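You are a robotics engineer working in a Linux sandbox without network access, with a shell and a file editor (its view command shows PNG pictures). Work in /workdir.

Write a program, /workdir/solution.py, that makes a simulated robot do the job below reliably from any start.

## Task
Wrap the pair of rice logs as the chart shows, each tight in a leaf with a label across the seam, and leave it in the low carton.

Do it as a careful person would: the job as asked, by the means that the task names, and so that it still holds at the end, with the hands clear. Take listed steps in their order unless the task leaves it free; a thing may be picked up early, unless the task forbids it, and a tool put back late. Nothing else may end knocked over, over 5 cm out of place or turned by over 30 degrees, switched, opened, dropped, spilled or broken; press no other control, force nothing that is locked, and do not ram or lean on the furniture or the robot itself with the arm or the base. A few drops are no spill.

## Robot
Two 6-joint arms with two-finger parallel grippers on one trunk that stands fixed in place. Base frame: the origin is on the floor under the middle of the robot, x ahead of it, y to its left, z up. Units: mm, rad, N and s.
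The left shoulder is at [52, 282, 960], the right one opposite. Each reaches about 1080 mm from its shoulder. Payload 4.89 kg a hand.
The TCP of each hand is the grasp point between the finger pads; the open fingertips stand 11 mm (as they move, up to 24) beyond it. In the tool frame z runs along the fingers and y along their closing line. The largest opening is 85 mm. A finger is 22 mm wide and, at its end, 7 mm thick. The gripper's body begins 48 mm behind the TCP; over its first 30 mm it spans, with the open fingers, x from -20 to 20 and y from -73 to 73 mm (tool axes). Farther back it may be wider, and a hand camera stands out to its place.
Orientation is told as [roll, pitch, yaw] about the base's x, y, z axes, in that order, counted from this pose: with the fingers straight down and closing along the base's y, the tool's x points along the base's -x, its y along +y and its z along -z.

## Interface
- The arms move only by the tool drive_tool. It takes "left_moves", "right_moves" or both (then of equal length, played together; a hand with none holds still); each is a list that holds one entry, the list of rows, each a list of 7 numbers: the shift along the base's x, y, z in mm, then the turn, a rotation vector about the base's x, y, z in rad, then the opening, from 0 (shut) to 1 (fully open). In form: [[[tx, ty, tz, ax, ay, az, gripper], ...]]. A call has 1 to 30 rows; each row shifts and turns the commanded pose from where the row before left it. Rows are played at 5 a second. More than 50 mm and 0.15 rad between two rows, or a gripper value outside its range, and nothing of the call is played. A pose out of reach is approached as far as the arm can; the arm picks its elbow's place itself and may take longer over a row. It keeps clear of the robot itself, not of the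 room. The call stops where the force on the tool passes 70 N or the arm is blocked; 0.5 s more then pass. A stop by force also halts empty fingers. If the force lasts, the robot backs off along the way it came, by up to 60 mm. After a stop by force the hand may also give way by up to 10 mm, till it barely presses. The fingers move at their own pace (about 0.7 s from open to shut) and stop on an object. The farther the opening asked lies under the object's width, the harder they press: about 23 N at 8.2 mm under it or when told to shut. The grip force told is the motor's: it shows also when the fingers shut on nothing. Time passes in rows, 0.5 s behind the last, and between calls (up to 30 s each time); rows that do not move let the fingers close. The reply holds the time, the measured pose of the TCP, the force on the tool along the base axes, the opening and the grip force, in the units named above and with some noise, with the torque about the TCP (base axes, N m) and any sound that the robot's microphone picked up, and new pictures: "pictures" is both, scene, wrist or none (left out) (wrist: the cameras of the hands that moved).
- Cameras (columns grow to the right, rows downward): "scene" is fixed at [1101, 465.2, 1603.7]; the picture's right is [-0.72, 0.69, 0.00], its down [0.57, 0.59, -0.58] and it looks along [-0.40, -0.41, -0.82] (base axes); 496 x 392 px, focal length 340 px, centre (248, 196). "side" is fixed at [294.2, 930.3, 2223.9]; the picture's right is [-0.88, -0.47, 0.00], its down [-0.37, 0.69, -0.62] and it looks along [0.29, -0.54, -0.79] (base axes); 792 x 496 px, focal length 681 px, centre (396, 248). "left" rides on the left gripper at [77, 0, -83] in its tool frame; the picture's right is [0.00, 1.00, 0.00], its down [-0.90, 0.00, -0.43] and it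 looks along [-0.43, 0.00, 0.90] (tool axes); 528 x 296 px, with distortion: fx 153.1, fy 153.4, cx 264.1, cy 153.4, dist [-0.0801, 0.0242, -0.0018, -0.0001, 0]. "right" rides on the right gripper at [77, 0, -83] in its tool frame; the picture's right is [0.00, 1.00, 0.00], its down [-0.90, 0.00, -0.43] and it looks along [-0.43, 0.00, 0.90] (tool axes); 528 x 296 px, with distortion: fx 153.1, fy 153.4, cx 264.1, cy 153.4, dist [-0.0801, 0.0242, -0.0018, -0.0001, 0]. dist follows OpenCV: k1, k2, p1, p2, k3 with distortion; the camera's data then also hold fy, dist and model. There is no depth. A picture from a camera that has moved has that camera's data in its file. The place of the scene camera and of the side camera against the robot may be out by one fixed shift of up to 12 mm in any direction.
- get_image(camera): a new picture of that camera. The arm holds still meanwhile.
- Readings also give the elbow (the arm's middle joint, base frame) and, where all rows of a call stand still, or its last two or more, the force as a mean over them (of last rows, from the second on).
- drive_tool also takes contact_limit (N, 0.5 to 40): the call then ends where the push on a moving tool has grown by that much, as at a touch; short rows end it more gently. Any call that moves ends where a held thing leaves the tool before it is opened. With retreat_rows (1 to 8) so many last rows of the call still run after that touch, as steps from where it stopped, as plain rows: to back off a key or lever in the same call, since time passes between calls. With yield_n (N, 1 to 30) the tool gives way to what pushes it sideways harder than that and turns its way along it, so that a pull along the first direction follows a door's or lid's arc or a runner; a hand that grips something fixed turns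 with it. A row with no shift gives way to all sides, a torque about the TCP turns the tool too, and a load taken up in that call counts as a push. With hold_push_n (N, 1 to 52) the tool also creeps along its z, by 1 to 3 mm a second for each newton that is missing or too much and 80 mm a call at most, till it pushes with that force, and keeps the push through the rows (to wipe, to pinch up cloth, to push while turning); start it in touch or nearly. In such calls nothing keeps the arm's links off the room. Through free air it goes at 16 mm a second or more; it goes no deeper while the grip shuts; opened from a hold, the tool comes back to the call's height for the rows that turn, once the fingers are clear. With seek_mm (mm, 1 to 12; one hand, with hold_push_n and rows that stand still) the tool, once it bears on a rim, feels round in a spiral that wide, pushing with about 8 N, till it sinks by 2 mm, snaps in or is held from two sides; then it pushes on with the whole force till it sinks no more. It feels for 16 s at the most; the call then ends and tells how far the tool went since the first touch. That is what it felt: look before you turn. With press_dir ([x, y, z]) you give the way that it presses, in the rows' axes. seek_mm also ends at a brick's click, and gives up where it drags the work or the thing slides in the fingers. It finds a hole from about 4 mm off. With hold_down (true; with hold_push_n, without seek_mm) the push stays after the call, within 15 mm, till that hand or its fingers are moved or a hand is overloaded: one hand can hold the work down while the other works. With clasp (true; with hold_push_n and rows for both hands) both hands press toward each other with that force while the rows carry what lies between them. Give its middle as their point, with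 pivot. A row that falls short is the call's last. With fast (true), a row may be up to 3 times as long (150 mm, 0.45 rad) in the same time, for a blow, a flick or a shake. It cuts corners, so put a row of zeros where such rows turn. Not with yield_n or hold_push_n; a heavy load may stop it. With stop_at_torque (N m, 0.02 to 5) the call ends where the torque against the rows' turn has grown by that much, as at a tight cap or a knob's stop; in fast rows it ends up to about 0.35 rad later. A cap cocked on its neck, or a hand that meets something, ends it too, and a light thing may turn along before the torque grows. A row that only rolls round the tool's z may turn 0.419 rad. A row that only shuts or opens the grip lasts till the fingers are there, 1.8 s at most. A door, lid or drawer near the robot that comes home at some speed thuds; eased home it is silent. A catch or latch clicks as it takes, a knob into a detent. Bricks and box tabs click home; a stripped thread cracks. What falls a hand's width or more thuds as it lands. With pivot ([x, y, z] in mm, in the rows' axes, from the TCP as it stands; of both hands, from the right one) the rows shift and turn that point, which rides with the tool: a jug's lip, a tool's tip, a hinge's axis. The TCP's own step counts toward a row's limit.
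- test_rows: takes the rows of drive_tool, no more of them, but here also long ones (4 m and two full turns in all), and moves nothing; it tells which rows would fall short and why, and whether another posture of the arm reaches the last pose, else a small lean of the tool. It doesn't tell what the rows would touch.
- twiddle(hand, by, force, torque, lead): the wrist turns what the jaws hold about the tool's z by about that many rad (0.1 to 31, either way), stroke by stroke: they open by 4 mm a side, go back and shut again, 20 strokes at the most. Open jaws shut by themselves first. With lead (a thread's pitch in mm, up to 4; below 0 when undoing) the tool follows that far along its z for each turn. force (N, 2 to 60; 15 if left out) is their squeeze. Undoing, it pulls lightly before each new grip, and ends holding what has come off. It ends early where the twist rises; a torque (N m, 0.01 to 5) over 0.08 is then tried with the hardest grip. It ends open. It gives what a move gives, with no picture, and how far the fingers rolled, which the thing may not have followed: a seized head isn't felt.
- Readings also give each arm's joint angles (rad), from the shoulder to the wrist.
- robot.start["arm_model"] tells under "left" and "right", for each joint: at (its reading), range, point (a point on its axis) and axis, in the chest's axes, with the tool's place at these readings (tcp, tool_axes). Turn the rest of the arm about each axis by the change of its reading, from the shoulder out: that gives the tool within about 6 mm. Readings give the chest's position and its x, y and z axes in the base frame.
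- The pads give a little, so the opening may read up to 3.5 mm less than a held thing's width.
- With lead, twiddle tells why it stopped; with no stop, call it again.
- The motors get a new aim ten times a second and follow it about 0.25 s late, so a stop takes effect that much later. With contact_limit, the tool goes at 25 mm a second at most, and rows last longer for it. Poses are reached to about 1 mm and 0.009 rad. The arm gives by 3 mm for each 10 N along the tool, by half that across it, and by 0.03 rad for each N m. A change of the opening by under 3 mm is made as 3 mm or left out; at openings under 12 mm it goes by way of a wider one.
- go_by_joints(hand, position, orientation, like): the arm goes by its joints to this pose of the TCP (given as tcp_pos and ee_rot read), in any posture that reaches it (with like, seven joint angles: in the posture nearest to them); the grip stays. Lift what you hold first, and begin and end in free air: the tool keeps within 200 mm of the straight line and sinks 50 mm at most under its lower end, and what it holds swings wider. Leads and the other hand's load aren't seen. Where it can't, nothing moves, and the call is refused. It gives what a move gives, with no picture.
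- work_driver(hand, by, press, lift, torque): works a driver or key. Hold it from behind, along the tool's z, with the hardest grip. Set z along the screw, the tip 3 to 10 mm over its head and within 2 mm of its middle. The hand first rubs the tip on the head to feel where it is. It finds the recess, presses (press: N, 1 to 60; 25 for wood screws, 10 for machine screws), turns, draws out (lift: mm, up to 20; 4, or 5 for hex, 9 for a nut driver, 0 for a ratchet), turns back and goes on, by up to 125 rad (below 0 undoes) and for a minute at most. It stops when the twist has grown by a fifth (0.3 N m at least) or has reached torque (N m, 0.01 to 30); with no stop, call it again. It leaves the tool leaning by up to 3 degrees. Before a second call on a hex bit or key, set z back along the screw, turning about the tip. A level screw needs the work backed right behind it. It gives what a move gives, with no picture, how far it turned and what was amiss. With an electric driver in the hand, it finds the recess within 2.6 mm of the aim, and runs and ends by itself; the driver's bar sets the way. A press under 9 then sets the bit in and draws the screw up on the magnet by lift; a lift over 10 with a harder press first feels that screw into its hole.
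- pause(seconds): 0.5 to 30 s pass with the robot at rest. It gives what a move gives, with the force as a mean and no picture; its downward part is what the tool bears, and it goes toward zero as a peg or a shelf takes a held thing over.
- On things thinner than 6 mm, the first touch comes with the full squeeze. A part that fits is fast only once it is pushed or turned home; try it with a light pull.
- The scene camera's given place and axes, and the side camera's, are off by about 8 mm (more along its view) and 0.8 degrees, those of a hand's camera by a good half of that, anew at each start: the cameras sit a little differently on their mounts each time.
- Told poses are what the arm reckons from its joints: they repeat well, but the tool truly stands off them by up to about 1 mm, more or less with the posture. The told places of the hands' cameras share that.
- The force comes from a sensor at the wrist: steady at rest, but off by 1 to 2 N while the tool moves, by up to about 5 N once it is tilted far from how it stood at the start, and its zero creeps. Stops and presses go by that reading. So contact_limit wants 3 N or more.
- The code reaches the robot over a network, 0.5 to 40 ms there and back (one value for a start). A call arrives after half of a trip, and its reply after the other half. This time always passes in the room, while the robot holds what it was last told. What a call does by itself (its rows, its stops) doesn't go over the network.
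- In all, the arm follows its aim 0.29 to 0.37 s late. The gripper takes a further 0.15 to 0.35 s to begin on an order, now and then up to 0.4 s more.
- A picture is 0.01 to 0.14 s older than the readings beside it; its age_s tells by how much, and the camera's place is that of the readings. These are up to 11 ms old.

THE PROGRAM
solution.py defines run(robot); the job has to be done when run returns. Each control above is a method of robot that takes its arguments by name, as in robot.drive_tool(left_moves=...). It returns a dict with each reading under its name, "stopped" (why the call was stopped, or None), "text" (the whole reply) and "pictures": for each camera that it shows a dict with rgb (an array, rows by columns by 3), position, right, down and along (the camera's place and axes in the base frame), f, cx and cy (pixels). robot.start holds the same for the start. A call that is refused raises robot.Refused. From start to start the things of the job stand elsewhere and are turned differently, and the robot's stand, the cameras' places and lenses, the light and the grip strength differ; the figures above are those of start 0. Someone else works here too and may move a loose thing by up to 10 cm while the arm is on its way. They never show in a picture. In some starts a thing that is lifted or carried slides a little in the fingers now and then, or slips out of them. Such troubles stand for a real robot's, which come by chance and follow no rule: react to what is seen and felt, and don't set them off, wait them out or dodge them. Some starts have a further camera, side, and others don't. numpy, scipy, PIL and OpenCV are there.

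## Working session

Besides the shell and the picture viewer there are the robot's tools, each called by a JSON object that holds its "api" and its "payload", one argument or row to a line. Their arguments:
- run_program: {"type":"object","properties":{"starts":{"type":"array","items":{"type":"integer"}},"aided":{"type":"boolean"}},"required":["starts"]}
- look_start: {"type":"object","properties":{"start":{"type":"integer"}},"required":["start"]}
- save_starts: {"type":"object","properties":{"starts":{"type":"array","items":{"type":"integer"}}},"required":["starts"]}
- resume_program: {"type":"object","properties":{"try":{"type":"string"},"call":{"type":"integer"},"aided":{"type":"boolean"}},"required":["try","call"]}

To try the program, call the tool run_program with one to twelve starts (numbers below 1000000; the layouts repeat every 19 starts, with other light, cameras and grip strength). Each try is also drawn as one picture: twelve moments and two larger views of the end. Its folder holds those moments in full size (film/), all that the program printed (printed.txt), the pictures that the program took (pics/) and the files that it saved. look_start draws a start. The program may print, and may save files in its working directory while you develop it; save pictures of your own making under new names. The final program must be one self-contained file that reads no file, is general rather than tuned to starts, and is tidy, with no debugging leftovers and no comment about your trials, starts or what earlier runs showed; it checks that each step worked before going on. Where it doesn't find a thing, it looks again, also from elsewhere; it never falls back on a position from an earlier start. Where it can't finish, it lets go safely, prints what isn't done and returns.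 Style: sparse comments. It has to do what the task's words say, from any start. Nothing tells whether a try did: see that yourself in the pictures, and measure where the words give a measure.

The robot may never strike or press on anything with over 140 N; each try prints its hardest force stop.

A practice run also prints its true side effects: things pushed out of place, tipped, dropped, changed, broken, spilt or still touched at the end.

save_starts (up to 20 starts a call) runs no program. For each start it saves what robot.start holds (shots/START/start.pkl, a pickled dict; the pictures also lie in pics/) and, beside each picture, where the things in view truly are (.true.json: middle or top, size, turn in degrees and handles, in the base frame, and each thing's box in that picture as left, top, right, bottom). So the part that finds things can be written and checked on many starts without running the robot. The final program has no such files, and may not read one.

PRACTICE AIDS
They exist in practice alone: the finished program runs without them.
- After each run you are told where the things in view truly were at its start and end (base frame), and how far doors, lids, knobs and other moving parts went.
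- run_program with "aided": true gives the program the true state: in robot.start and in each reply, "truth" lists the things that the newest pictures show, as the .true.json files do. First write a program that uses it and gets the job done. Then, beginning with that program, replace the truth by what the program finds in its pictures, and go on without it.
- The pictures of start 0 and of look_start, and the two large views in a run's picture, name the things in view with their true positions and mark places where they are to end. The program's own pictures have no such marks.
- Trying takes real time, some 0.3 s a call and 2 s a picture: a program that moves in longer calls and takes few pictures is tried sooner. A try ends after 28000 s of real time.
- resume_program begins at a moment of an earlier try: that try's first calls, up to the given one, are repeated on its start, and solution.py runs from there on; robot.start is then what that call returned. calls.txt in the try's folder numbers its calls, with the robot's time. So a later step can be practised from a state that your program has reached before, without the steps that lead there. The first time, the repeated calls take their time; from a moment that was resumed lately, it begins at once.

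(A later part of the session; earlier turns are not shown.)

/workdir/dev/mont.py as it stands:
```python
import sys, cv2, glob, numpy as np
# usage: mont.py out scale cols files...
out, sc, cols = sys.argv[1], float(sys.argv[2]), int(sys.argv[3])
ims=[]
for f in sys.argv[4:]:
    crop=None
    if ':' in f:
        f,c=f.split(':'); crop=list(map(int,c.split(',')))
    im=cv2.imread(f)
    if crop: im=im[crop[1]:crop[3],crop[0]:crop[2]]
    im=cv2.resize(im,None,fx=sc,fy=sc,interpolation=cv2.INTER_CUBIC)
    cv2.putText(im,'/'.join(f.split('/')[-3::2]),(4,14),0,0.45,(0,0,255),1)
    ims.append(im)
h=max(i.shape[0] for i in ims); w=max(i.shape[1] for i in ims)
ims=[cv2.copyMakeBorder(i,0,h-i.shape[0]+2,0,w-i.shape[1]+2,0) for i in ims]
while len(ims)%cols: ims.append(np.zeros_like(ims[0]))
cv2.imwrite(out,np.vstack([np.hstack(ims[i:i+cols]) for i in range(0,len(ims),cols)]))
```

{"api": "run_program", "payload": {
  "starts": [0,19,38,76,95,114],
  "aided": true
}}

```text
start 0: the program ran to its end; ended at 100 s after 65 calls; force stops 0; side effects: none; picture: runs/014_start0/film.png
truly, at the start (base frame, mm): low carton top [732.0, -216.0, 744.0], turned -65.0 degrees; long banana leaf middle [794.0, 118.0, 765.0], its own corners [[879.0, 146.0, 765.0], [714.0, 159.0, 765.0], [709.0, 89.0, 765.0], [874.0, 77.0, 765.0]], 100% lying open; long banana leaf middle [785.0, -2.0, 765.0], its own corners [[870.0, 27.0, 765.0], [705.0, 39.0, 765.0], [700.0, -30.0, 765.0], [865.0, -43.0, 765.0]], 100% lying open; sticky rice log middle [785.0, 368.0, 760.0], turned 2.0 degrees; sticky rice log middle [855.0, 371.0, 760.0], turned 2.0 degrees; sticky label middle [892.0, -253.0, 834.0], its own corners [[871.0, -263.0, 858.0], [896.0, -276.0,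 858.0], [913.0, -243.0, 809.0], [888.0, -230.0, 809.0]], 73% lying open; sticky label middle [941.0, -277.0, 834.0], its own corners [[920.0, -288.0, 858.0], [945.0, -300.0, 858.0], [961.0, -267.0, 809.0], [936.0, -254.0, 809.0]], 70% lying open; small blue tray middle [820.0, 370.0, 745.0], turned -88.0 degrees; wrapping board middle [817.0, 56.0, 752.0], turned -94.0 degrees; low carton middle [732.0, -216.0, 760.0], turned -65.0 degrees; wrapping chart middle [1075.0, 243.0, 873.0], turned -90.0 degrees
truly, at the end (base frame, mm): low carton top [732.0, -216.0, 744.0], turned -65.0 degrees; long banana leaf middle [794.0, 141.0, 783.0], its own corners [[833.0, 138.0, 765.0], [824.0, 133.0, 801.0], [757.0, 153.0, 799.0], [764.0, 151.0, 765.0]], 28% lying open; long banana leaf middle [785.0, -2.0, 765.0], its own corners [[870.0, 27.0, 765.0], [705.0, 39.0, 765.0], [700.0, -30.0, 765.0], [865.0, -43.0, 765.0]], 100% lying open; sticky rice log middle [791.0, 137.0, 783.0], turned 75.0 degrees; sticky rice log middle [855.0, 371.0, 760.0], turned 2.0 degrees; sticky label middle [791.0, 133.0, 768.0], its own corners [[798.0, 101.0, 765.0], [771.0, 107.0, 765.0], [783.0, 160.0, 781.0], [810.0, 153.0, 782.0]], 97% lying open; sticky label middle [941.0, -277.0, 834.0], its own corners [[920.0, -288.0, 858.0], [945.0, -300.0, 858.0], [961.0, -267.0, 809.0], [936.0, -254.0, 809.0]], 70% lying open; wrapping board middle [817.0, 56.0, 752.0], turned -94.0 degrees; low carton middle [732.0, -216.0, 760.0], turned -65.0 degrees; small blue tray middle [820.0, 370.0, 745.0], turned -88.0 degrees; label holder middle [947.0, -204.0, 791.0], turned -27.0 degrees; wrapping chart middle [1075.0, 243.0, 873.0], turned -90.0 degrees
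(-20 -36 0) out (28 40 0)(30 -30 0) top 36 log (-20 0 18) yaw -1 box 47
   t 46 F [-0.9  1.2  0.9] w 35.6 gf 5.2    t 48 F [ 0.6  0.1 -0.7] w 35.3 gf 4.3 rolled 1  in (-18 34 7)(-16 -36 4) out (27 39 0)(29 -30 0) top 36 log (-1 -0 18) yaw -11 box 33
   t 55 F [-1.1  1.4  1.2] w 35.6 gf 4.6    t 57 F [0.1 0.1 0.7] w 35.3 gf 4.5 rolled 17  in (-3 33 24)(-4 -37 20) out (26 39 0)(29 -30 0) top 36 log (16 -1 18) yaw 0 box 47
   t 70 F [-1.1  0.9  0.6] w 36.0 gf 6.3 lifted T 23  in (-41 32 74)(-40 -37 71) out (-14 39 37)(-11 -31 35) top 91 log (-20 -1 73) yaw 0 box 46
   t 81 F [-1.6 -1.5 -2.2] w 1.3 gf 22.2 label down  in (-41 32 74)(-40 -37 71) out (-14 39 36)(-11 -31 35) top 91 log (-20 -1 73) yaw 0 box 46 label (36 14 12)(37 -15 12)(-22 -14 0)(-22 14 0)
touch  in (-27 32 44)(-27 -38 41) out (-1 38 7)(2 -31 5) top 61 log (-7 -2 43) yaw 0 box 46 label (37 14 12)(37 -14 12)(-22 -14 0)(-22 14 0)
   t 86 F [-1.5  0.   0.4] w 35.6 gf 4.8 down  in (-40 32 20)(-40 -38 17) out (-4 38 1)(-1 -31 0) top 37 log (-20 -2 19) yaw 0 box 46 label (36 14 12)(37 -14 12)(-23 -15 1)(-23 13 1)
   t 87 F [-1.3 -1.9  0.6] w 36.0 gf 6.1 pinned  in (-28 32 28)(-30 -38 25) out (-4 38 0)(-2 -31 0) top 38 log (-12 -2 18) yaw 0 box 46 label (36 14 12)(37 -14 12)(-23 -15 3)(-23 13 3)
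   t 89 F [-0.7 -0.4 -3. ] w 14.5 gf 0.1 opened  in (-30 33 28)(-30 -38 25) out (-5 39 0)(-2 -31 0) top 38 log (-13 -1 18) yaw 0 box 46 label (32 14 20)(33 -14 20)(-23 -15 3)(-23 14 3)
   t 90 F [-1.5 -1.1 -2.8] w 14.5 gf 0.1 pull  in (-30 33 28)(-30 -38 25) out (-5 39 0)(-2 -31 0) top 38 log (-13 -1 18) yaw 0 box 46 label (32 15 21)(33 -13 20)(-23 -15 3)(-24 13 3)
   t 92 F [-0.9 -0.9 -2.3] w 14.5 gf 0.1 pull  in (-30 33 28)(-30 -38 25) out (-5 39 0)(-2 -31 0) top 38 log (-13 -1 18) yaw 0 box 46 label (37 14 0)(38 -14 0)(-23 -15 3)(-24 13 3)
   t 93 F [-0.6 -1.  -2.5] w 14.5 gf 0.1 pull  in (-30 33 28)(-30 -38 25) out (-5 39 0)(-2 -31 0) top 38 log (-13 -1 18) yaw 0 box 46 label (37 14 0)(38 -14 0)(-23 -15 3)(-24 13 3)
   t 94 F [-1.6 -1.  -1.8] w 14.5 gf 0.0 pull  in (-30 33 28)(-30 -38 25) out (-5 39 0)(-2 -31 0) top 38 log (-13 -1 18) yaw 0 box 46 label (37 14 0)(38 -14 0)(-23 -15 3)(-24 13 3)
   t 97 F [-0.3  0.3 -0.8] w 35.6 gf 5.0 over  in (-4 32 36)(-6 -38 36) out (-8 38 0)(-5 -31 0) top 39 log (0 -2 18) yaw 0 box 35 label (34 15 1)(36 -13 1)(-19 -15 15)(-19 13 16)
free  in (-3 31 36)(-5 -38 34) out (-10 39 0)(-5 -31 0) top 37 log (1 -2 18) yaw 0 box 38 label (34 15 0)(36 -13 0)(-19 -15 16)(-19 13 17)

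start 19: the program ran to its end; ended at 107 s after 65 calls; force stops 0; side effects: wr label is still touched; picture: runs/014_start19/film.png
truly, at the start (base frame, mm): low carton top [732.0, -216.0, 744.0], turned -65.0 degrees; long banana leaf middle [794.0, 118.0, 765.0], its own corners [[879.0, 146.0, 765.0], [714.0, 159.0, 765.0], [709.0, 89.0, 765.0], [874.0, 77.0, 765.0]], 100% lying open; long banana leaf middle [785.0, -2.0, 765.0], its own corners [[870.0, 27.0, 765.0], [705.0, 39.0, 765.0], [700.0, -30.0, 765.0], [865.0, -43.0, 765.0]], 100% lying open; sticky rice log middle [785.0, 368.0, 760.0], turned 2.0 degrees; sticky rice log middle [855.0, 371.0, 760.0], turned 2.0 degrees; sticky label middle [892.0, -253.0, 834.0], its own corners [[871.0, -263.0, 858.0], [896.0, -276.0, 858.0], [913.0, -243.0, 809.0], [888.0, -230.0, 809.0]], 73% lying open; sticky label middle [941.0, -277.0, 834.0], its own corners [[920.0, -288.0, 858.0], [945.0, -300.0, 858.0], [961.0, -267.0, 809.0], [936.0, -254.0, 809.0]], 70% lying open; low carton middle [732.0, -216.0, 760.0], turned -65.0 degrees; small blue tray middle [820.0, 370.0, 745.0], turned -88.0 degrees; wrapping board middle [817.0, 56.0, 752.0], turned -94.0 degrees; label holder middle [947.0, -204.0, 791.0], turned -27.0 degrees
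truly, at the end (base frame, mm): low carton top [732.0, -216.0, 744.0], turned -65.0 degrees; long banana leaf middle [789.0, 121.0, 779.0], its own corners [[818.0, 99.0, 765.0], [827.0, 128.0, 787.0], [760.0, 149.0, 785.0], [752.0, 120.0, 765.0]], 29% lying open; long banana leaf middle [785.0, -2.0, 765.0], its own corners [[870.0, 27.0, 765.0], [705.0, 39.0, 765.0], [700.0, -31.0, 765.0], [865.0, -43.0, 765.0]], 100% lying open; sticky rice log middle [787.0, 117.0, 783.0], turned 75.0 degrees; sticky rice log middle [855.0, 371.0, 760.0], turned 2.0 degrees; sticky label middle [762.0, 35.0, 850.0], its own corners [[776.0, 31.0, 831.0], [749.0, 38.0, 830.0], [747.0, 39.0, 864.0], [775.0, 32.0, 864.0]], 39% lying open; sticky label middle [941.0, -277.0, 834.0], its own corners [[920.0, -288.0, 858.0], [945.0, -300.0, 858.0], [961.0, -267.0, 809.0], [936.0, -254.0, 809.0]], 70% lying open; wrapping board middle [817.0, 56.0, 752.0], turned -94.0 degrees; low carton middle [732.0, -216.0, 760.0], turned -65.0 degrees; small blue tray middle [820.0, 370.0, 745.0], turned -88.0 degrees; label holder middle [947.0, -204.0, 791.0], turned -27.0 degrees; wrapping chart middle [1075.0, 243.0, 873.0], turned -90.0 degrees
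0    t 49 F [0.  2.7 2.3] w 35.2 gf 4.3 rolled 5  in (-16 34 9)(-18 -36 6) out (30 35 0)(28 -36 0) top 36 log (0 -1 18) yaw 14 box 34
   t 56 F [-0.4 -0.8  1.1] w 35.2 gf 5.1    t 58 F [0.6 2.  2.1] w 34.8 gf 4.2 rolled 25  in (2 34 25)(-0 -35 24) out (30 34 0)(28 -36 0) top 36 log (20 -1 18) yaw 0 box 47
   t 72 F [ 0.2 -0.7  2. ] w 34.5 gf 9.3 STOP left stopped in row 4 (left hand): the held thing left the tool; the commanded pose is now the measured one
lifted T 15  in (5 35 23)(3 -35 22) out (30 34 0)(28 -36 0) top 35 log (27 0 17) yaw 0 box 47
   t 82 F [ 1.2 -2.5  1.5] w 1.5 gf 25.8 label down  in (-12 35 9)(-14 -34 5) out (30 34 0)(27 -35 0) top 37 log (6 -0 17) yaw -2 box 35 label (34 11 12)(34 -16 12)(2 -16 39)(2 12 39)
touch  in (-13 35 6)(-14 -34 3) out (30 34 1)(27 -35 2) top 36 log (5 0 18) yaw 0 box 35 label (34 11 12)(33 -17 12)(2 -16 40)(3 12 40)
   t 87 F [-0.1 -2.1  1.1] w 34.0 gf 0.4 down  in (-13 35 6)(-14 -34 3) out (30 34 1)(27 -35 2) top 36 log (5 0 18) yaw -3 box 35 label (34 11 12)(33 -17 12)(2 -16 40)(3 12 40)
   t 89 F [0.6 0.7 5.2] w 37.2 gf 0.9 pinned  in (-13 35 4)(-14 -34 2) out (30 34 3)(28 -35 3) top 36 log (3 -0 18) yaw 0 box 37 label (34 11 12)(34 -16 12)(-2 -16 37)(-1 12 37)
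   t 91 F [ 1.1 -1.5  0.4] w 14.0 gf 0.1 opened  in (-13 35 4)(-14 -34 2) out (30 34 5)(27 -35 4) top 36 log (3 -0 18) yaw 0 box 38 label (31 11 22)(30 -18 22)(-3 -16 37)(-2 12 37)
   t 92 F [ 1.1 -0.4 -0.5] w 14.5 gf 0.1 pull  in (-13 35 4)(-14 -34 2) out (30 34 4)(28 -35 3) top 36 log (3 -0 18) yaw 0 box 37 label (35 12 24)(34 -16 23)(-2 -16 37)(-1 12 37)
   t 94 F [ 1.8 -0.6 -0.5] w 14.5 gf 0.2 pull  in (-13 35 4)(-14 -34 2) out (30 34 4)(28 -35 3) top 36 log (3 -0 18) yaw 0 box 37 label (40 12 26)(39 -16 25)(-2 -16 37)(-1 12 37)
   t 95 F [ 1.7  0.4 -0.2] w 14.5 gf 0.0 pull  in (-13 35 4)(-14 -34 2) out (30 34 4)(28 -35 3) top 36 log (3 -0 18) yaw 0 box 37 label (44 11 28)(44 -17 28)(-2 -16 36)(-1 12 37)
   t 97 F [ 1.1  0.3 -1. ] w 14.5 gf 0.0 pull  in (-13 35 4)(-14 -34 2) out (30 34 4)(28 -35 3) top 36 log (3 -0 18) yaw 0 box 37 label (50 12 30)(50 -16 30)(-2 -16 36)(-1 12 37)
   t 100 F [1.4 2.4 5.3] w 38.8 gf 0.1 over  in (-8 35 14)(-10 -34 12) out (31 34 0)(28 -35 0) top 37 log (12 0 18) yaw 0 box 41 label (111 11 69)(110 -17 69)(81 -16 59)(81 12 59)
SHORT left [789.7 126.5 802.9] [791.  128.2 806.8]
free  in (1 36 22)(-2 -34 20) out (31 34 0)(28 -35 0) top 36 log (22 -0 18) yaw 0 box 47 label (108 12 66)(108 -16 65)(107 -19 99)(107 10 99)

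start 38: the program ran to its end; ended at 101 s after 65 calls; force stops 0; side effects: none; picture: runs/014_start38/film.png
truly, at the start (base frame, mm): low carton top [732.0, -216.0, 744.0], turned -65.0 degrees; long banana leaf middle [794.0, 118.0, 765.0], its own corners [[879.0, 146.0, 765.0], [714.0, 159.0, 765.0], [709.0, 89.0, 765.0], [874.0, 77.0, 765.0]], 100% lying open; long banana leaf middle [785.0, -2.0, 765.0], its own corners [[870.0, 27.0, 765.0], [705.0, 39.0, 765.0], [700.0, -30.0, 765.0], [865.0, -43.0, 765.0]], 100% lying open; sticky rice log middle [785.0, 368.0, 760.0], turned 2.0 degrees; sticky rice log middle [855.0, 371.0, 760.0], turned 2.0 degrees; sticky label middle [892.0, -253.0, 834.0], its own corners [[871.0, -263.0, 858.0], [896.0, -276.0, 858.0], [913.0, -243.0, 809.0], [888.0, -230.0, 809.0]], 73% lying open; sticky label middle [941.0, -277.0, 834.0], its own corners [[920.0, -288.0, 858.0], [945.0, -300.0, 858.0], [961.0, -267.0, 809.0], [936.0, -254.0, 809.0]], 70% lying open; small blue tray middle [820.0, 370.0, 745.0], turned -88.0 degrees; low carton middle [732.0, -216.0, 760.0], turned -65.0 degrees; wrapping board middle [817.0, 56.0, 752.0], turned -94.0 degrees
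truly, at the end (base frame, mm): low carton top [732.0, -216.0, 744.0], turned -65.0 degrees; long banana leaf middle [794.0, 141.0, 782.0], its own corners [[831.0, 134.0, 765.0], [824.0, 132.0, 800.0], [758.0, 153.0, 799.0], [763.0, 151.0, 765.0]], 27% lying open; long banana leaf middle [785.0, -2.0, 765.0], its own corners [[870.0, 27.0, 765.0], [705.0, 39.0, 765.0], [700.0, -30.0, 765.0], [865.0, -43.0, 765.0]], 100% lying open; sticky rice log middle [792.0, 137.0, 783.0], turned 75.0 degrees; sticky rice log middle [855.0, 371.0, 760.0], turned 2.0 degrees; sticky label middle [790.0, 128.0, 767.0], its own corners [[795.0, 95.0, 765.0], [769.0, 103.0, 765.0], [784.0, 158.0, 775.0], [811.0, 151.0, 776.0]], 100% lying open; sticky label middle [941.0, -277.0, 834.0], its own corners [[920.0, -288.0, 858.0], [945.0, -300.0, 858.0], [961.0, -267.0, 809.0], [936.0, -254.0, 809.0]], 70% lying open; wrapping board middle [817.0, 56.0, 752.0], turned -94.0 degrees; low carton middle [732.0, -216.0, 760.0], turned -65.0 degrees; small blue tray middle [820.0, 370.0, 745.0], turned -88.0 degrees; label holder middle [947.0, -204.0, 791.0], turned -27.0 degrees; wrapping chart middle [1075.0, 243.0, 873.0], turned -90.0 degrees
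0 33 1)(-19 -37 0) out (29 39 0)(31 -31 0) top 36 log (-20 -1 18) yaw 0 box 47
   t 47 F [ 0.6  0.4 -0.3] w 35.2 gf 3.8    t 49 F [-1.  -0.2  3.7] w 34.8 gf 3.0 rolled 1  in (-16 33 8)(-15 -37 4) out (29 39 0)(30 -31 1) top 36 log (0 -1 18) yaw 4 box 33
   t 56 F [ 0.3  0.3 -0.1] w 35.6 gf 4.2    t 58 F [ 0.7 -0.3  1.7] w 35.2 gf 3.3 rolled 17  in (-2 33 24)(-4 -37 20) out (27 38 0)(29 -31 0) top 35 log (16 -1 18) yaw 0 box 47
   t 71 F [ 0.   0.4 -0.4] w 36.0 gf 6.0 lifted T 23  in (-40 33 74)(-40 -36 71) out (-12 39 38)(-9 -31 37) top 91 log (-21 -0 73) yaw 0 box 46
   t 82 F [ 1.2  0.7 -1.1] w 1.2 gf 22.0 label down  in (-40 33 75)(-41 -37 71) out (-12 39 38)(-9 -31 38) top 91 log (-21 -0 73) yaw 0 box 46 label (42 14 13)(41 -15 13)(-18 -14 0)(-18 14 0)
touch  in (-26 32 45)(-26 -37 41) out (2 39 8)(4 -32 8) top 61 log (-7 -1 43) yaw 0 box 46 label (42 14 13)(42 -13 13)(-18 -14 0)(-17 14 0)
   t 87 F [ 0.1  0.1 -1.3] w 35.6 gf 5.1 down  in (-40 32 21)(-40 -37 18) out (-3 39 2)(-2 -31 1) top 38 log (-20 -1 19) yaw 0 box 47 label (42 14 13)(42 -13 13)(-18 -14 1)(-18 14 1)
   t 88 F [-0.5 -1.3 -0.2] w 36.0 gf 6.2 pinned  in (-29 33 28)(-31 -37 25) out (-3 39 0)(-2 -31 0) top 37 log (-12 -0 18) yaw 0 box 46 label (42 14 13)(41 -14 13)(-18 -13 1)(-19 15 1)
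   t 90 F [ 1.7  0.8 -2.2] w 14.4 gf 0.1 opened  in (-29 33 28)(-31 -37 25) out (-4 38 0)(-3 -32 0) top 37 log (-12 -0 18) yaw 0 box 46 label (38 13 21)(38 -14 21)(-19 -13 1)(-20 15 1)
   t 92 F [ 1.1  1.5 -1.9] w 14.4 gf 0.1 pull  in (-29 33 28)(-31 -37 25) out (-4 38 0)(-3 -32 0) top 37 log (-12 -0 18) yaw 0 box 46 label (38 15 21)(38 -14 21)(-19 -13 1)(-20 15 1)
   t 93 F [ 1.6  0.7 -1.3] w 14.4 gf 0.1 pull  in (-29 33 28)(-31 -37 25) out (-4 38 0)(-3 -32 0) top 37 log (-14 -0 18) yaw 0 box 46 label (42 15 0)(42 -13 0)(-19 -13 1)(-20 15 1)
   t 94 F [ 1.7  0.5 -1. ] w 14.4 gf 0.2 pull  in (-29 33 28)(-31 -37 25) out (-4 38 0)(-3 -32 0) top 37 log (-14 -0 18) yaw 0 box 46 label (42 15 0)(42 -13 0)(-19 -13 1)(-20 15 1)
   t 96 F [ 2.2  0.9 -1.4] w 14.4 gf 0.0 pull  in (-29 33 28)(-31 -37 25) out (-4 38 0)(-3 -32 0) top 37 log (-14 -0 18) yaw 0 box 46 label (42 15 0)(42 -13 0)(-19 -13 1)(-20 15 1)
   t 99 F [0.7 0.3 0.9] w 36.0 gf 5.3 over  in (-2 33 36)(-6 -38 35) out (-6 38 0)(-5 -32 0) top 37 log (1 -0 18) yaw 0 box 35 label (41 14 0)(40 -14 0)(-16 -13 11)(-16 14 11)
free  in (-2 32 35)(-6 -38 34) out (-6 38 0)(-5 -32 0) top 36 log (1 -0 18) yaw 0 box 35 label (41 13 0)(40 -14 0)(-17 -14 10)(-17 14 11)

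start 76: the program ran to its end; ended at 106 s after 65 calls; force stops 0; side effects: wr label is still touched; picture: runs/014_start76/film.png
truly, at the start (base frame, mm): low carton top [732.0, -216.0, 744.0], turned -65.0 degrees; long banana leaf middle [794.0, 118.0, 765.0], its own corners [[879.0, 146.0, 765.0], [714.0, 159.0, 765.0], [709.0, 89.0, 765.0], [874.0, 77.0, 765.0]], 100% lying open; long banana leaf middle [785.0, -2.0, 765.0], its own corners [[870.0, 27.0, 765.0], [705.0, 39.0, 765.0], [700.0, -30.0, 765.0], [865.0, -43.0, 765.0]], 100% lying open; sticky rice log middle [785.0, 368.0, 760.0], turned 2.0 degrees; sticky rice log middle [855.0, 371.0, 760.0], turned 2.0 degrees; sticky label middle [892.0, -253.0, 834.0], its own corners [[871.0, -263.0, 858.0], [896.0, -276.0, 858.0], [913.0, -243.0, 809.0], [888.0, -230.0, 809.0]], 73% lying open; sticky label middle [941.0, -277.0, 834.0], its own corners [[920.0, -288.0, 858.0], [945.0, -300.0, 858.0], [961.0, -267.0, 809.0], [936.0, -254.0, 809.0]], 70% lying open; low carton middle [732.0, -216.0, 760.0], turned -65.0 degrees; label holder middle [947.0, -204.0, 791.0], turned -27.0 degrees; wrapping board middle [817.0, 56.0, 752.0], turned -94.0 degrees
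truly, at the end (base frame, mm): low carton top [732.0, -216.0, 744.0], turned -65.0 degrees; long banana leaf middle [808.0, 188.0, 759.0], its own corners [[825.0, 102.0, 765.0], [859.0, 258.0, 746.0], [791.0, 267.0, 740.0], [756.0, 117.0, 765.0]], 99% lying open; long banana leaf middle [785.0, -2.0, 765.0], its own corners [[870.0, 27.0, 765.0], [705.0, 39.0, 765.0], [700.0, -30.0, 765.0], [865.0, -43.0, 765.0]], 100% lying open; sticky rice log middle [790.0, 120.0, 782.0], turned 75.0 degrees; sticky rice log middle [855.0, 371.0, 760.0], turned 2.0 degrees; sticky label middle [765.0, 34.0, 853.0], its own corners [[780.0, 32.0, 838.0], [752.0, 39.0, 838.0], [749.0, 32.0, 872.0], [776.0, 24.0, 873.0]], 47% lying open; sticky label middle [941.0, -277.0, 834.0], its own corners [[920.0, -288.0, 858.0], [945.0, -300.0, 858.0], [961.0, -267.0, 809.0], [936.0, -254.0, 809.0]], 70% lying open; wrapping board middle [817.0, 56.0, 752.0], turned -94.0 degrees; low carton middle [732.0, -216.0, 760.0], turned -65.0 degrees; small blue tray middle [820.0, 369.0, 745.0], turned -88.0 degrees; label holder middle [947.0, -204.0, 791.0], turned -27.0 degrees; wrapping chart middle [1075.0, 243.0, 873.0], turned -90.0 degrees
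24 -35 -25) out (28 40 0)(30 -30 0) top 2 log (10 -0 17) yaw 67 box 33
   t 57 F [-1.7 -2.2  2.3] w 34.0 gf 2.3    t 60 F [0.6 1.1 0.1] w 33.5 gf 0.3 rolled 25  in (-133 33 -19)(-124 -35 -25) out (27 41 0)(30 -30 0) top 2 log (20 0 17) yaw 0 box 46
   t 73 F [-1.  -0.5 -0.5] w 33.5 gf 0.0 lifted T 15  in (-133 33 -19)(-124 -35 -25) out (27 41 0)(30 -30 0) top 2 log (26 1 17) yaw 0 box 46
   t 84 F [ 0.3 -0.1  1. ] w 1.2 gf 28.7 label down  in (-133 33 -19)(-124 -35 -25) out (26 40 0)(30 -30 0) top 2 log (2 -0 17) yaw 0 box 47 label (28 15 12)(28 -13 12)(19 -14 24)(19 14 24)
touch  in (-133 33 -19)(-124 -35 -25) out (26 40 0)(30 -30 0) top 2 log (3 -0 17) yaw 0 box 46 label (29 14 12)(28 -14 12)(19 -14 24)(19 14 24)
   t 89 F [-1.6 -1.1 -0.6] w 33.5 gf 0.0 down  in (-133 33 -19)(-124 -35 -25) out (26 40 0)(30 -30 0) top 2 log (3 -0 17) yaw 0 box 46 label (29 14 12)(28 -14 12)(19 -14 24)(19 14 24)
SHORT left [797.9 157.1 803.7] [800.2 157.4 811.8]
   t 90 F [-0.2 -0.8 10.3] w 36.4 gf 3.1 pinned  in (-133 33 -19)(-124 -35 -25) out (27 39 0)(30 -30 1) top 2 log (3 1 17) yaw 0 box 47 label (29 14 13)(28 -14 13)(17 -14 26)(18 14 25)
   t 93 F [ 0.7  0.6 -0.4] w 14.0 gf 0.1 opened  in (-133 33 -19)(-124 -35 -25) out (27 39 0)(30 -30 1) top 2 log (-2 1 18) yaw 0 box 44 label (24 14 21)(24 -14 21)(8 -14 39)(9 14 40)
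   t 94 F [ 0.8  0.7 -0.2] w 14.0 gf 0.0 pull  in (-133 33 -19)(-124 -35 -25) out (27 39 0)(30 -30 1) top 2 log (-2 1 18) yaw 0 box 44 label (29 14 24)(29 -14 24)(12 -14 41)(14 14 42)
   t 96 F [ 0.9  1.  -0.1] w 14.0 gf 0.1 pull  in (-133 33 -19)(-124 -35 -25) out (27 39 0)(30 -30 1) top 2 log (-1 1 18) yaw 0 box 44 label (34 15 26)(34 -13 26)(17 -14 43)(19 15 44)
   t 97 F [ 1.1  1.2 -0.1] w 14.4 gf 0.0 pull  in (-133 33 -19)(-124 -35 -25) out (27 39 0)(30 -30 1) top 2 log (-1 1 18) yaw 0 box 44 label (40 14 28)(39 -14 28)(22 -14 45)(24 14 46)
   t 100 F [ 0.9  1.3 -0.3] w 14.0 gf 0.1 pull  in (-133 33 -19)(-124 -35 -25) out (27 39 0)(30 -30 1) top 2 log (-1 1 18) yaw 0 box 44 label (45 14 29)(45 -14 29)(27 -13 46)(29 14 48)
SHORT left [789.7 126.5 802.9] [791.1 126.7 808. ]
   t 103 F [0.  1.8 5.7] w 37.6 gf 0.1 over  in (-133 33 -19)(-124 -35 -25) out (26 40 0)(30 -30 0) top 2 log (8 0 18) yaw 0 box 46 label (107 14 68)(107 -14 68)(98 -13 75)(97 15 77)
SHORT left [789.7 126.5 802.9] [791.7 127.3 810.5]
free  in (-133 33 -19)(-124 -35 -25) out (26 40 0)(30 -30 0) top 2 log (18 2 17) yaw 0 box 33 label (106 15 73)(106 -14 73)(114 -15 107)(114 13 108)

start 95: the program ran to its end; ended at 108 s after 65 calls; force stops 0; side effects: none; picture: runs/014_start95/film.png
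truly, at the start (base frame, mm): low carton top [732.0, -216.0, 744.0], turned -65.0 degrees; long banana leaf middle [794.0, 118.0, 765.0], its own corners [[879.0, 146.0, 765.0], [714.0, 159.0, 765.0], [709.0, 89.0, 765.0], [874.0, 77.0, 765.0]], 100% lying open; long banana leaf middle [785.0, -2.0, 765.0], its own corners [[870.0, 27.0, 765.0], [705.0, 39.0, 765.0], [700.0, -30.0, 765.0], [865.0, -43.0, 765.0]], 100% lying open; sticky rice log middle [785.0, 368.0, 760.0], turned 2.0 degrees; sticky rice log middle [855.0, 371.0, 760.0], turned 2.0 degrees; sticky label middle [892.0, -253.0, 834.0], its own corners [[871.0, -263.0, 858.0], [896.0, -276.0, 858.0], [913.0, -243.0, 809.0], [888.0, -230.0, 809.0]], 73% lying open; sticky label middle [941.0, -277.0, 834.0], its own corners [[920.0, -288.0, 858.0], [945.0, -300.0, 858.0], [961.0, -267.0, 809.0], [936.0, -254.0, 809.0]], 70% lying open; low carton middle [732.0, -216.0, 760.0], turned -65.0 degrees
truly, at the end (base frame, mm): low carton top [732.0, -216.0, 744.0], turned -65.0 degrees; long banana leaf middle [794.0, 140.0, 783.0], its own corners [[828.0, 133.0, 765.0], [827.0, 131.0, 800.0], [760.0, 152.0, 800.0], [761.0, 153.0, 765.0]], 27% lying open; long banana leaf middle [785.0, -2.0, 765.0], its own corners [[870.0, 27.0, 765.0], [705.0, 39.0, 765.0], [700.0, -31.0, 765.0], [865.0, -43.0, 765.0]], 100% lying open; sticky rice log middle [792.0, 136.0, 783.0], turned 75.0 degrees; sticky rice log middle [855.0, 371.0, 760.0], turned 2.0 degrees; sticky label middle [789.0, 134.0, 769.0], its own corners [[794.0, 102.0, 769.0], [767.0, 110.0, 769.0], [782.0, 160.0, 782.0], [809.0, 152.0, 782.0]], 96% lying open; sticky label middle [941.0, -277.0, 834.0], its own corners [[920.0, -288.0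, 858.0], [945.0, -300.0, 858.0], [961.0, -267.0, 809.0], [936.0, -254.0, 809.0]], 70% lying open; wrapping board middle [817.0, 56.0, 752.0], turned -94.0 degrees; low carton middle [732.0, -216.0, 760.0], turned -65.0 degrees; small blue tray middle [820.0, 370.0, 745.0], turned -88.0 degrees; label holder middle [947.0, -204.0, 791.0], turned -27.0 degrees; wrapping chart middle [1075.0, 243.0, 873.0], turned -90.0 degrees
9 35 1)(-20 -35 1) out (33 35 0)(31 -35 0) top 36 log (-20 0 18) yaw -2 box 47
   t 49 F [0.9 0.6 1.9] w 35.1 gf 7.0    t 51 F [-0.2  0.2 -0.5] w 35.1 gf 6.0 rolled 2  in (-16 35 7)(-16 -35 4) out (32 36 0)(30 -35 0) top 36 log (1 0 18) yaw -15 box 34
   t 58 F [0.7 1.3 1.8] w 35.5 gf 6.3    t 60 F [-0.7 -0.2  1.3] w 35.5 gf 5.5 rolled 21  in (-0 34 23)(-2 -36 21) out (32 35 0)(30 -35 0) top 36 log (18 0 18) yaw 0 box 47
   t 75 F [0.2 1.2 1.6] w 35.9 gf 8.0 lifted T 20  in (-40 35 73)(-41 -34 71) out (-8 36 40)(-9 -34 41) top 90 log (-21 -0 72) yaw 0 box 47
   t 86 F [-0.1 -2.3 -0.5] w 1.2 gf 36.8 label down  in (-40 35 73)(-41 -34 71) out (-8 36 40)(-9 -34 41) top 90 log (-21 -0 72) yaw 0 box 46 label (36 12 13)(35 -16 13)(-24 -16 0)(-23 12 0)
touch  in (-26 35 44)(-27 -35 42) out (6 35 10)(5 -35 12) top 61 log (-7 0 43) yaw 0 box 47 label (36 12 13)(35 -16 13)(-24 -16 0)(-23 12 0)
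   t 91 F [-0.3  0.1  1.7] w 35.5 gf 7.4 down  in (-40 35 20)(-40 -35 18) out (-2 35 1)(-3 -35 2) top 37 log (-20 0 19) yaw 0 box 46 label (35 12 13)(35 -16 13)(-25 -16 1)(-24 12 1)
   t 93 F [-0.1 -1.8  2.4] w 35.9 gf 8.0 pinned  in (-27 35 27)(-29 -34 27) out (-2 35 0)(-3 -35 0) top 38 log (-12 0 18) yaw 0 box 46 label (35 12 13)(35 -16 13)(-24 -16 4)(-23 13 4)
   t 96 F [ 0.1 -1.4  1.7] w 14.0 gf 0.1 opened  in (-28 35 28)(-30 -35 27) out (-3 35 0)(-5 -35 0) top 38 log (-12 -0 18) yaw 0 box 46 label (30 11 21)(30 -16 21)(-25 -16 4)(-25 12 4)
   t 98 F [-0.2 -1.  -1.4] w 14.4 gf 0.0 pull  in (-28 35 28)(-30 -35 27) out (-3 35 1)(-4 -35 0) top 38 log (-12 -0 19) yaw 0 box 46 label (31 12 21)(31 -16 21)(-25 -16 4)(-24 12 4)
   t 99 F [-0.4 -1.6 -0.7] w 14.4 gf 0.1 pull  in (-28 35 28)(-30 -35 27) out (-3 35 0)(-5 -35 0) top 38 log (-12 -0 18) yaw 0 box 46 label (34 11 15)(33 -17 15)(-25 -16 4)(-25 12 4)
   t 101 F [-0.4 -1.7 -0.9] w 14.4 gf 0.1 pull  in (-28 35 28)(-30 -35 27) out (-3 35 0)(-5 -35 0) top 38 log (-12 -0 18) yaw 0 box 46 label (34 11 15)(33 -17 15)(-25 -16 4)(-25 12 4)
   t 102 F [-0.2 -1.5 -0.5] w 14.4 gf 0.0 pull  in (-28 35 28)(-30 -35 27) out (-3 35 0)(-5 -35 0) top 38 log (-12 -0 18) yaw 0 box 46 label (34 11 15)(33 -17 15)(-25 -16 4)(-25 12 4)
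   t 105 F [-0.1 -0.4 -0.1] w 35.9 gf 8.4 over  in (-2 35 35)(-4 -35 36) out (-4 35 0)(-6 -35 0) top 37 log (1 -0 17) yaw 0 box 35 label (34 10 6)(34 -18 6)(-18 -16 17)(-17 12 17)
free  in (-2 35 35)(-5 -35 35) out (-4 35 0)(-6 -35 0) top 36 log (2 -0 18) yaw 0 box 36 label (34 10 4)(34 -18 4)(-19 -16 17)(-18 12 17)

start 114: the program ran to its end; ended at 109 s after 65 calls; force stops 0; side effects: wr label is still touched; picture: runs/014_start114/film.png
truly, at the start (base frame, mm): low carton top [732.0, -216.0, 744.0], turned -65.0 degrees; long banana leaf middle [794.0, 118.0, 765.0], its own corners [[879.0, 146.0, 765.0], [714.0, 159.0, 765.0], [709.0, 89.0, 765.0], [874.0, 77.0, 765.0]], 100% lying open; long banana leaf middle [785.0, -2.0, 765.0], its own corners [[870.0, 27.0, 765.0], [705.0, 39.0, 765.0], [700.0, -30.0, 765.0], [865.0, -43.0, 765.0]], 100% lying open; sticky rice log middle [785.0, 368.0, 760.0], turned 2.0 degrees; sticky rice log middle [855.0, 371.0, 760.0], turned 2.0 degrees; sticky label middle [892.0, -253.0, 834.0], its own corners [[871.0, -263.0, 858.0], [896.0, -276.0, 858.0], [913.0, -243.0, 809.0], [888.0, -230.0, 809.0]], 73% lying open; sticky label middle [941.0, -277.0, 834.0], its own corners [[920.0, -288.0, 858.0], [945.0, -300.0, 858.0], [961.0, -267.0, 809.0], [936.0, -254.0, 809.0]], 70% lying open; low carton middle [732.0, -216.0, 760.0], turned -65.0 degrees; wrapping board middle [817.0, 56.0, 752.0], turned -94.0 degrees; label holder middle [947.0, -204.0, 791.0], turned -27.0 degrees; small blue tray middle [820.0, 370.0, 745.0], turned -88.0 degrees
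truly, at the end (base frame, mm): low carton top [732.0, -216.0, 744.0], turned -65.0 degrees; long banana leaf middle [809.0, 188.0, 759.0], its own corners [[826.0, 101.0, 765.0], [859.0, 256.0, 746.0], [791.0, 268.0, 740.0], [758.0, 116.0, 765.0]], 99% lying open; long banana leaf middle [785.0, -2.0, 765.0], its own corners [[870.0, 27.0, 765.0], [705.0, 39.0, 765.0], [700.0, -30.0, 765.0], [865.0, -43.0, 765.0]], 100% lying open; sticky rice log middle [773.0, 48.0, 782.0], turned -114.0 degrees; sticky rice log middle [855.0, 371.0, 760.0], turned 2.0 degrees; sticky label middle [765.0, 33.0, 831.0], its own corners [[776.0, 19.0, 834.0], [749.0, 26.0, 834.0], [751.0, 41.0, 814.0], [778.0, 33.0, 811.0]], 33% lying open; sticky label middle [941.0, -277.0, 834.0], its own corners [[920.0, -288.0, 858.0], [945.0, -300.0, 858.0], [961.0, -267.0, 809.0], [936.0, -254.0, 809.0]], 70% lying open; wrapping board middle [817.0, 56.0, 752.0], turned -94.0 degrees; low carton middle [732.0, -216.0, 760.0], turned -65.0 degrees; small blue tray middle [820.0, 369.0, 745.0], turned -88.0 degrees; label holder middle [947.0, -204.0, 791.0], turned -27.0 degrees; wrapping chart middle [1075.0, 243.0, 873.0], turned -90.0 degrees
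33 -19)(-125 -35 -25) out (27 42 0)(30 -28 0) top 2 log (18 2 17) yaw 0 box 46
SHORT left [796.6 152.1 802. ] [797.3 152.7 808. ]
   t 63 F [-0.7  0.5  9. ] w 35.2 gf 3.0    t 65 F [-0.3 -0.2  4.1] w 39.6 gf 0.4 rolled 9  in (-131 33 -19)(-125 -35 -25) out (27 42 0)(30 -28 0) top 2 log (19 2 17) yaw 0 box 46
SHORT left [793.3 139.8 802. ] [793.9 138.6 806.7]
   t 79 F [-1.5 -1.4  5.5] w 35.6 gf 3.3 lifted T 31  in (-131 33 -19)(-125 -35 -25) out (27 42 0)(30 -28 0) top 2 log (19 2 17) yaw 0 box 46
   t 89 F [ 0.4 -0.6  1.5] w 1.2 gf 19.8 label down  in (-131 33 -19)(-125 -35 -25) out (27 42 0)(30 -28 0) top 2 log (14 2 17) yaw 0 box 46 label (43 14 13)(43 -14 13)(22 -14 2)(22 14 2)
touch  in (-131 33 -19)(-125 -35 -25) out (27 42 0)(30 -28 0) top 2 log (14 3 17) yaw 0 box 46 label (43 14 13)(43 -14 13)(22 -14 2)(23 15 2)
   t 94 F [ 0.   1.3 -0.5] w 34.0 gf 0.0 down  in (-131 33 -19)(-125 -35 -25) out (27 42 0)(30 -28 0) top 2 log (14 3 17) yaw 0 box 46 label (43 14 13)(43 -14 13)(22 -14 2)(23 15 2)
SHORT left [797.9 157.1 803.7] [799.6 158.5 809.9]
   t 96 F [1.3 3.4 4.8] w 34.8 gf 0.4 pinned  in (-131 33 -19)(-125 -35 -25) out (27 42 0)(30 -28 0) top 2 log (15 3 17) yaw -1 box 47 label (43 14 13)(43 -14 13)(23 -13 2)(23 15 2)
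   t 98 F [ 1.3 -3.4  1.3] w 14.0 gf 0.0 opened  in (-131 33 -19)(-125 -35 -25) out (27 42 0)(30 -28 1) top 2 log (15 3 17) yaw -1 box 47 label (41 14 23)(40 -14 22)(25 -14 5)(24 14 3)
   t 99 F [ 1.5 -1.1 -0.4] w 14.0 gf 0.0 pull  in (-131 33 -19)(-125 -35 -25) out (27 42 0)(30 -28 0) top 2 log (19 3 17) yaw -2 box 47 label (45 14 24)(44 -14 23)(29 -15 5)(28 13 3)
   t 101 F [0.8 0.3 0.4] w 14.4 gf 0.1 pull  in (-131 33 -19)(-125 -35 -25) out (27 42 0)(30 -28 0) top 2 log (22 3 17) yaw -4 box 47 label (49 14 26)(48 -14 26)(32 -17 5)(31 11 3)
   t 102 F [0.8 1.  0.6] w 14.4 gf 0.0 pull  in (-131 33 -19)(-125 -35 -25) out (27 42 0)(30 -28 0) top 2 log (27 4 18) yaw -5 box 46 label (54 15 27)(53 -14 27)(38 -18 7)(38 10 4)
   t 104 F [ 0.8  0.2 -0.1] w 14.4 gf 0.1 pull  in (-131 33 -19)(-125 -35 -25) out (27 42 0)(30 -28 0) top 2 log (33 4 18) yaw -4 box 46 label (59 14 30)(58 -14 29)(45 -18 9)(46 10 5)
   t 106 F [-0.3 -0.6  0.8] w 34.0 gf 0.1 over  in (-131 33 -19)(-125 -35 -25) out (27 42 0)(30 -28 0) top 2 log (92 4 17) yaw -9 box 47 label (120 14 70)(120 -14 69)(105 -15 49)(106 12 46)
free  in (-131 33 -19)(-125 -35 -25) out (27 42 0)(30 -28 0) top 2 log (92 4 17) yaw -9 box 47 label (119 15 69)(119 -13 69)(104 -15 49)(105 13 46)
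```

```bash
cd /workdir; for s in 0 19 38 76 95 114; do echo == $s; head -4 runs/014_start$s/printed.txt | cut -c1-230; done; python3 dev/mont.py tmp/a.png 1.3 6 $(for s in 0 76 114; do for f in $(ls runs/014_start$s/pics/*_left.png | sed -n 2,6p); do echo $f:150,60,380,250; done; echo $(ls runs/014_start$s/pics/*_right.png | sed -n 3p):150,60,380,250; done)
```

```text
== 0
105 26
   t 23 F [0.2 0.1 0.6] w 35.3 gf 4.9    t 42 F [ 0.9 -0.2 -2.1] w 42.2 gf 0.1 tucked  in (-22 34 1)(-20 -36 0) out (28 40 0)(30 -30 0) top 36 log (-20 0 18) yaw -1 box 47
   t 46 F [-0.9  1.2  0.9] w 35.6 gf 5.2    t 48 F [ 0.6  0.1 -0.7] w 35.3 gf 4.3 rolled 1  in (-18 34 7)(-16 -36 4) out (27 39 0)(29 -30 0) top 36 log (-1 -0 18) yaw -11 box 33
   t 55 F [-1.1  1.4  1.2] w 35.6 gf 4.6    t 57 F [0.1 0.1 0.7] w 35.3 gf 4.5 rolled 17  in (-3 33 24)(-4 -37 20) out (26 39 0)(29 -30 0) top 36 log (16 -1 18) yaw 0 box 47
== 19
130 24
   t 23 F [0.1 0.3 0.2] w 35.2 gf 8.1    t 42 F [ 0.5  2.4 -0.9] w 42.5 gf 0.0 tucked  in (-19 35 1)(-21 -35 1) out (31 34 0)(29 -36 0) top 36 log (-20 -1 18) yaw -1 box 47
   t 47 F [ 0.5 -1.   0.9] w 35.2 gf 5.0    t 49 F [0.  2.7 2.3] w 35.2 gf 4.3 rolled 5  in (-16 34 9)(-18 -36 6) out (30 35 0)(28 -36 0) top 36 log (0 -1 18) yaw 14 box 34
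   t 56 F [-0.4 -0.8  1.1] w 35.2 gf 5.1    t 58 F [0.6 2.  2.1] w 34.8 gf 4.2 rolled 25  in (2 34 25)(-0 -35 24) out (30 34 0)(28 -36 0) top 36 log (20 -1 18) yaw 0 box 47
== 38
105 22
   t 23 F [0.2 0.1 2.7] w 35.2 gf 7.2    t 43 F [1.2 0.6 0.8] w 42.4 gf 0.0 tucked  in (-20 33 1)(-19 -37 0) out (29 39 0)(31 -31 0) top 36 log (-20 -1 18) yaw 0 box 47
   t 47 F [ 0.6  0.4 -0.3] w 35.2 gf 3.8    t 49 F [-1.  -0.2  3.7] w 34.8 gf 3.0 rolled 1  in (-16 33 8)(-15 -37 4) out (29 39 0)(30 -31 1) top 36 log (0 -1 18) yaw 4 box 33
   t 56 F [ 0.3  0.3 -0.1] w 35.6 gf 4.2    t 58 F [ 0.7 -0.3  1.7] w 35.2 gf 3.3 rolled 17  in (-2 33 24)(-4 -37 20) out (27 38 0)(29 -31 0) top 35 log (16 -1 18) yaw 0 box 47
== 76
130 28
   t 24 F [ 0.  -0.1  0.3] w 34.8 gf 5.2    t 43 F [ 1.2  0.5 -0.7] w 42.4 gf 0.0 tucked  in (-133 33 -20)(-124 -35 -25) out (27 41 0)(30 -30 0) top 1 log (-31 0 17) yaw 0 box 33
   t 48 F [-1.4 -1.  -0.6] w 33.5 gf 0.1    t 50 F [ 1.4 -0.6 -0.3] w 33.5 gf 0.1 rolled 5  in (-133 33 -19)(-124 -35 -25) out (28 40 0)(30 -30 0) top 2 log (10 -0 17) yaw 67 box 33
   t 57 F [-1.7 -2.2  2.3] w 34.0 gf 2.3    t 60 F [0.6 1.1 0.1] w 33.5 gf 0.3 rolled 25  in (-133 33 -19)(-124 -35 -25) out (27 41 0)(30 -30 0) top 2 log (20 0 17) yaw 0 box 46
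== 95
115 26
   t 24 F [0.8 0.3 2.5] w 35.1 gf 7.6    t 44 F [-1.1 -0.2 -2.2] w 42.5 gf 0.1 tucked  in (-19 35 1)(-20 -35 1) out (33 35 0)(31 -35 0) top 36 log (-20 0 18) yaw -2 box 47
   t 49 F [0.9 0.6 1.9] w 35.1 gf 7.0    t 51 F [-0.2  0.2 -0.5] w 35.1 gf 6.0 rolled 2  in (-16 35 7)(-16 -35 4) out (32 36 0)(30 -35 0) top 36 log (1 0 18) yaw -15 box 34
   t 58 F [0.7 1.3 1.8] w 35.5 gf 6.3    t 60 F [-0.7 -0.2  1.3] w 35.5 gf 5.5 rolled 21  in (-0 34 23)(-2 -36 21) out (32 35 0)(30 -35 0) top 36 log (18 0 18) yaw 0 box 47
== 114
80 30
STOP left stopped in row 1 (left hand): the held thing left the tool; the commanded pose is now the measured one
   t 25 F [-0.3 -0.1  0.2] w 34.8 gf 6.1    t 44 F [-0.4  0.   0.8] w 42.4 gf 0.1 tucked  in (-132 33 -19)(-124 -35 -25) out (27 42 0)(30 -28 0) top 1 log (-32 -2 17) yaw 0 box 33
   t 49 F [0.3 1.9 5.7] w 34.8 gf 1.8    t 51 F [0.6 0.1 4.5] w 39.6 gf 0.2 SHORT left [792.6 137.3 804.7] [793.9 136.6 809.5]
```

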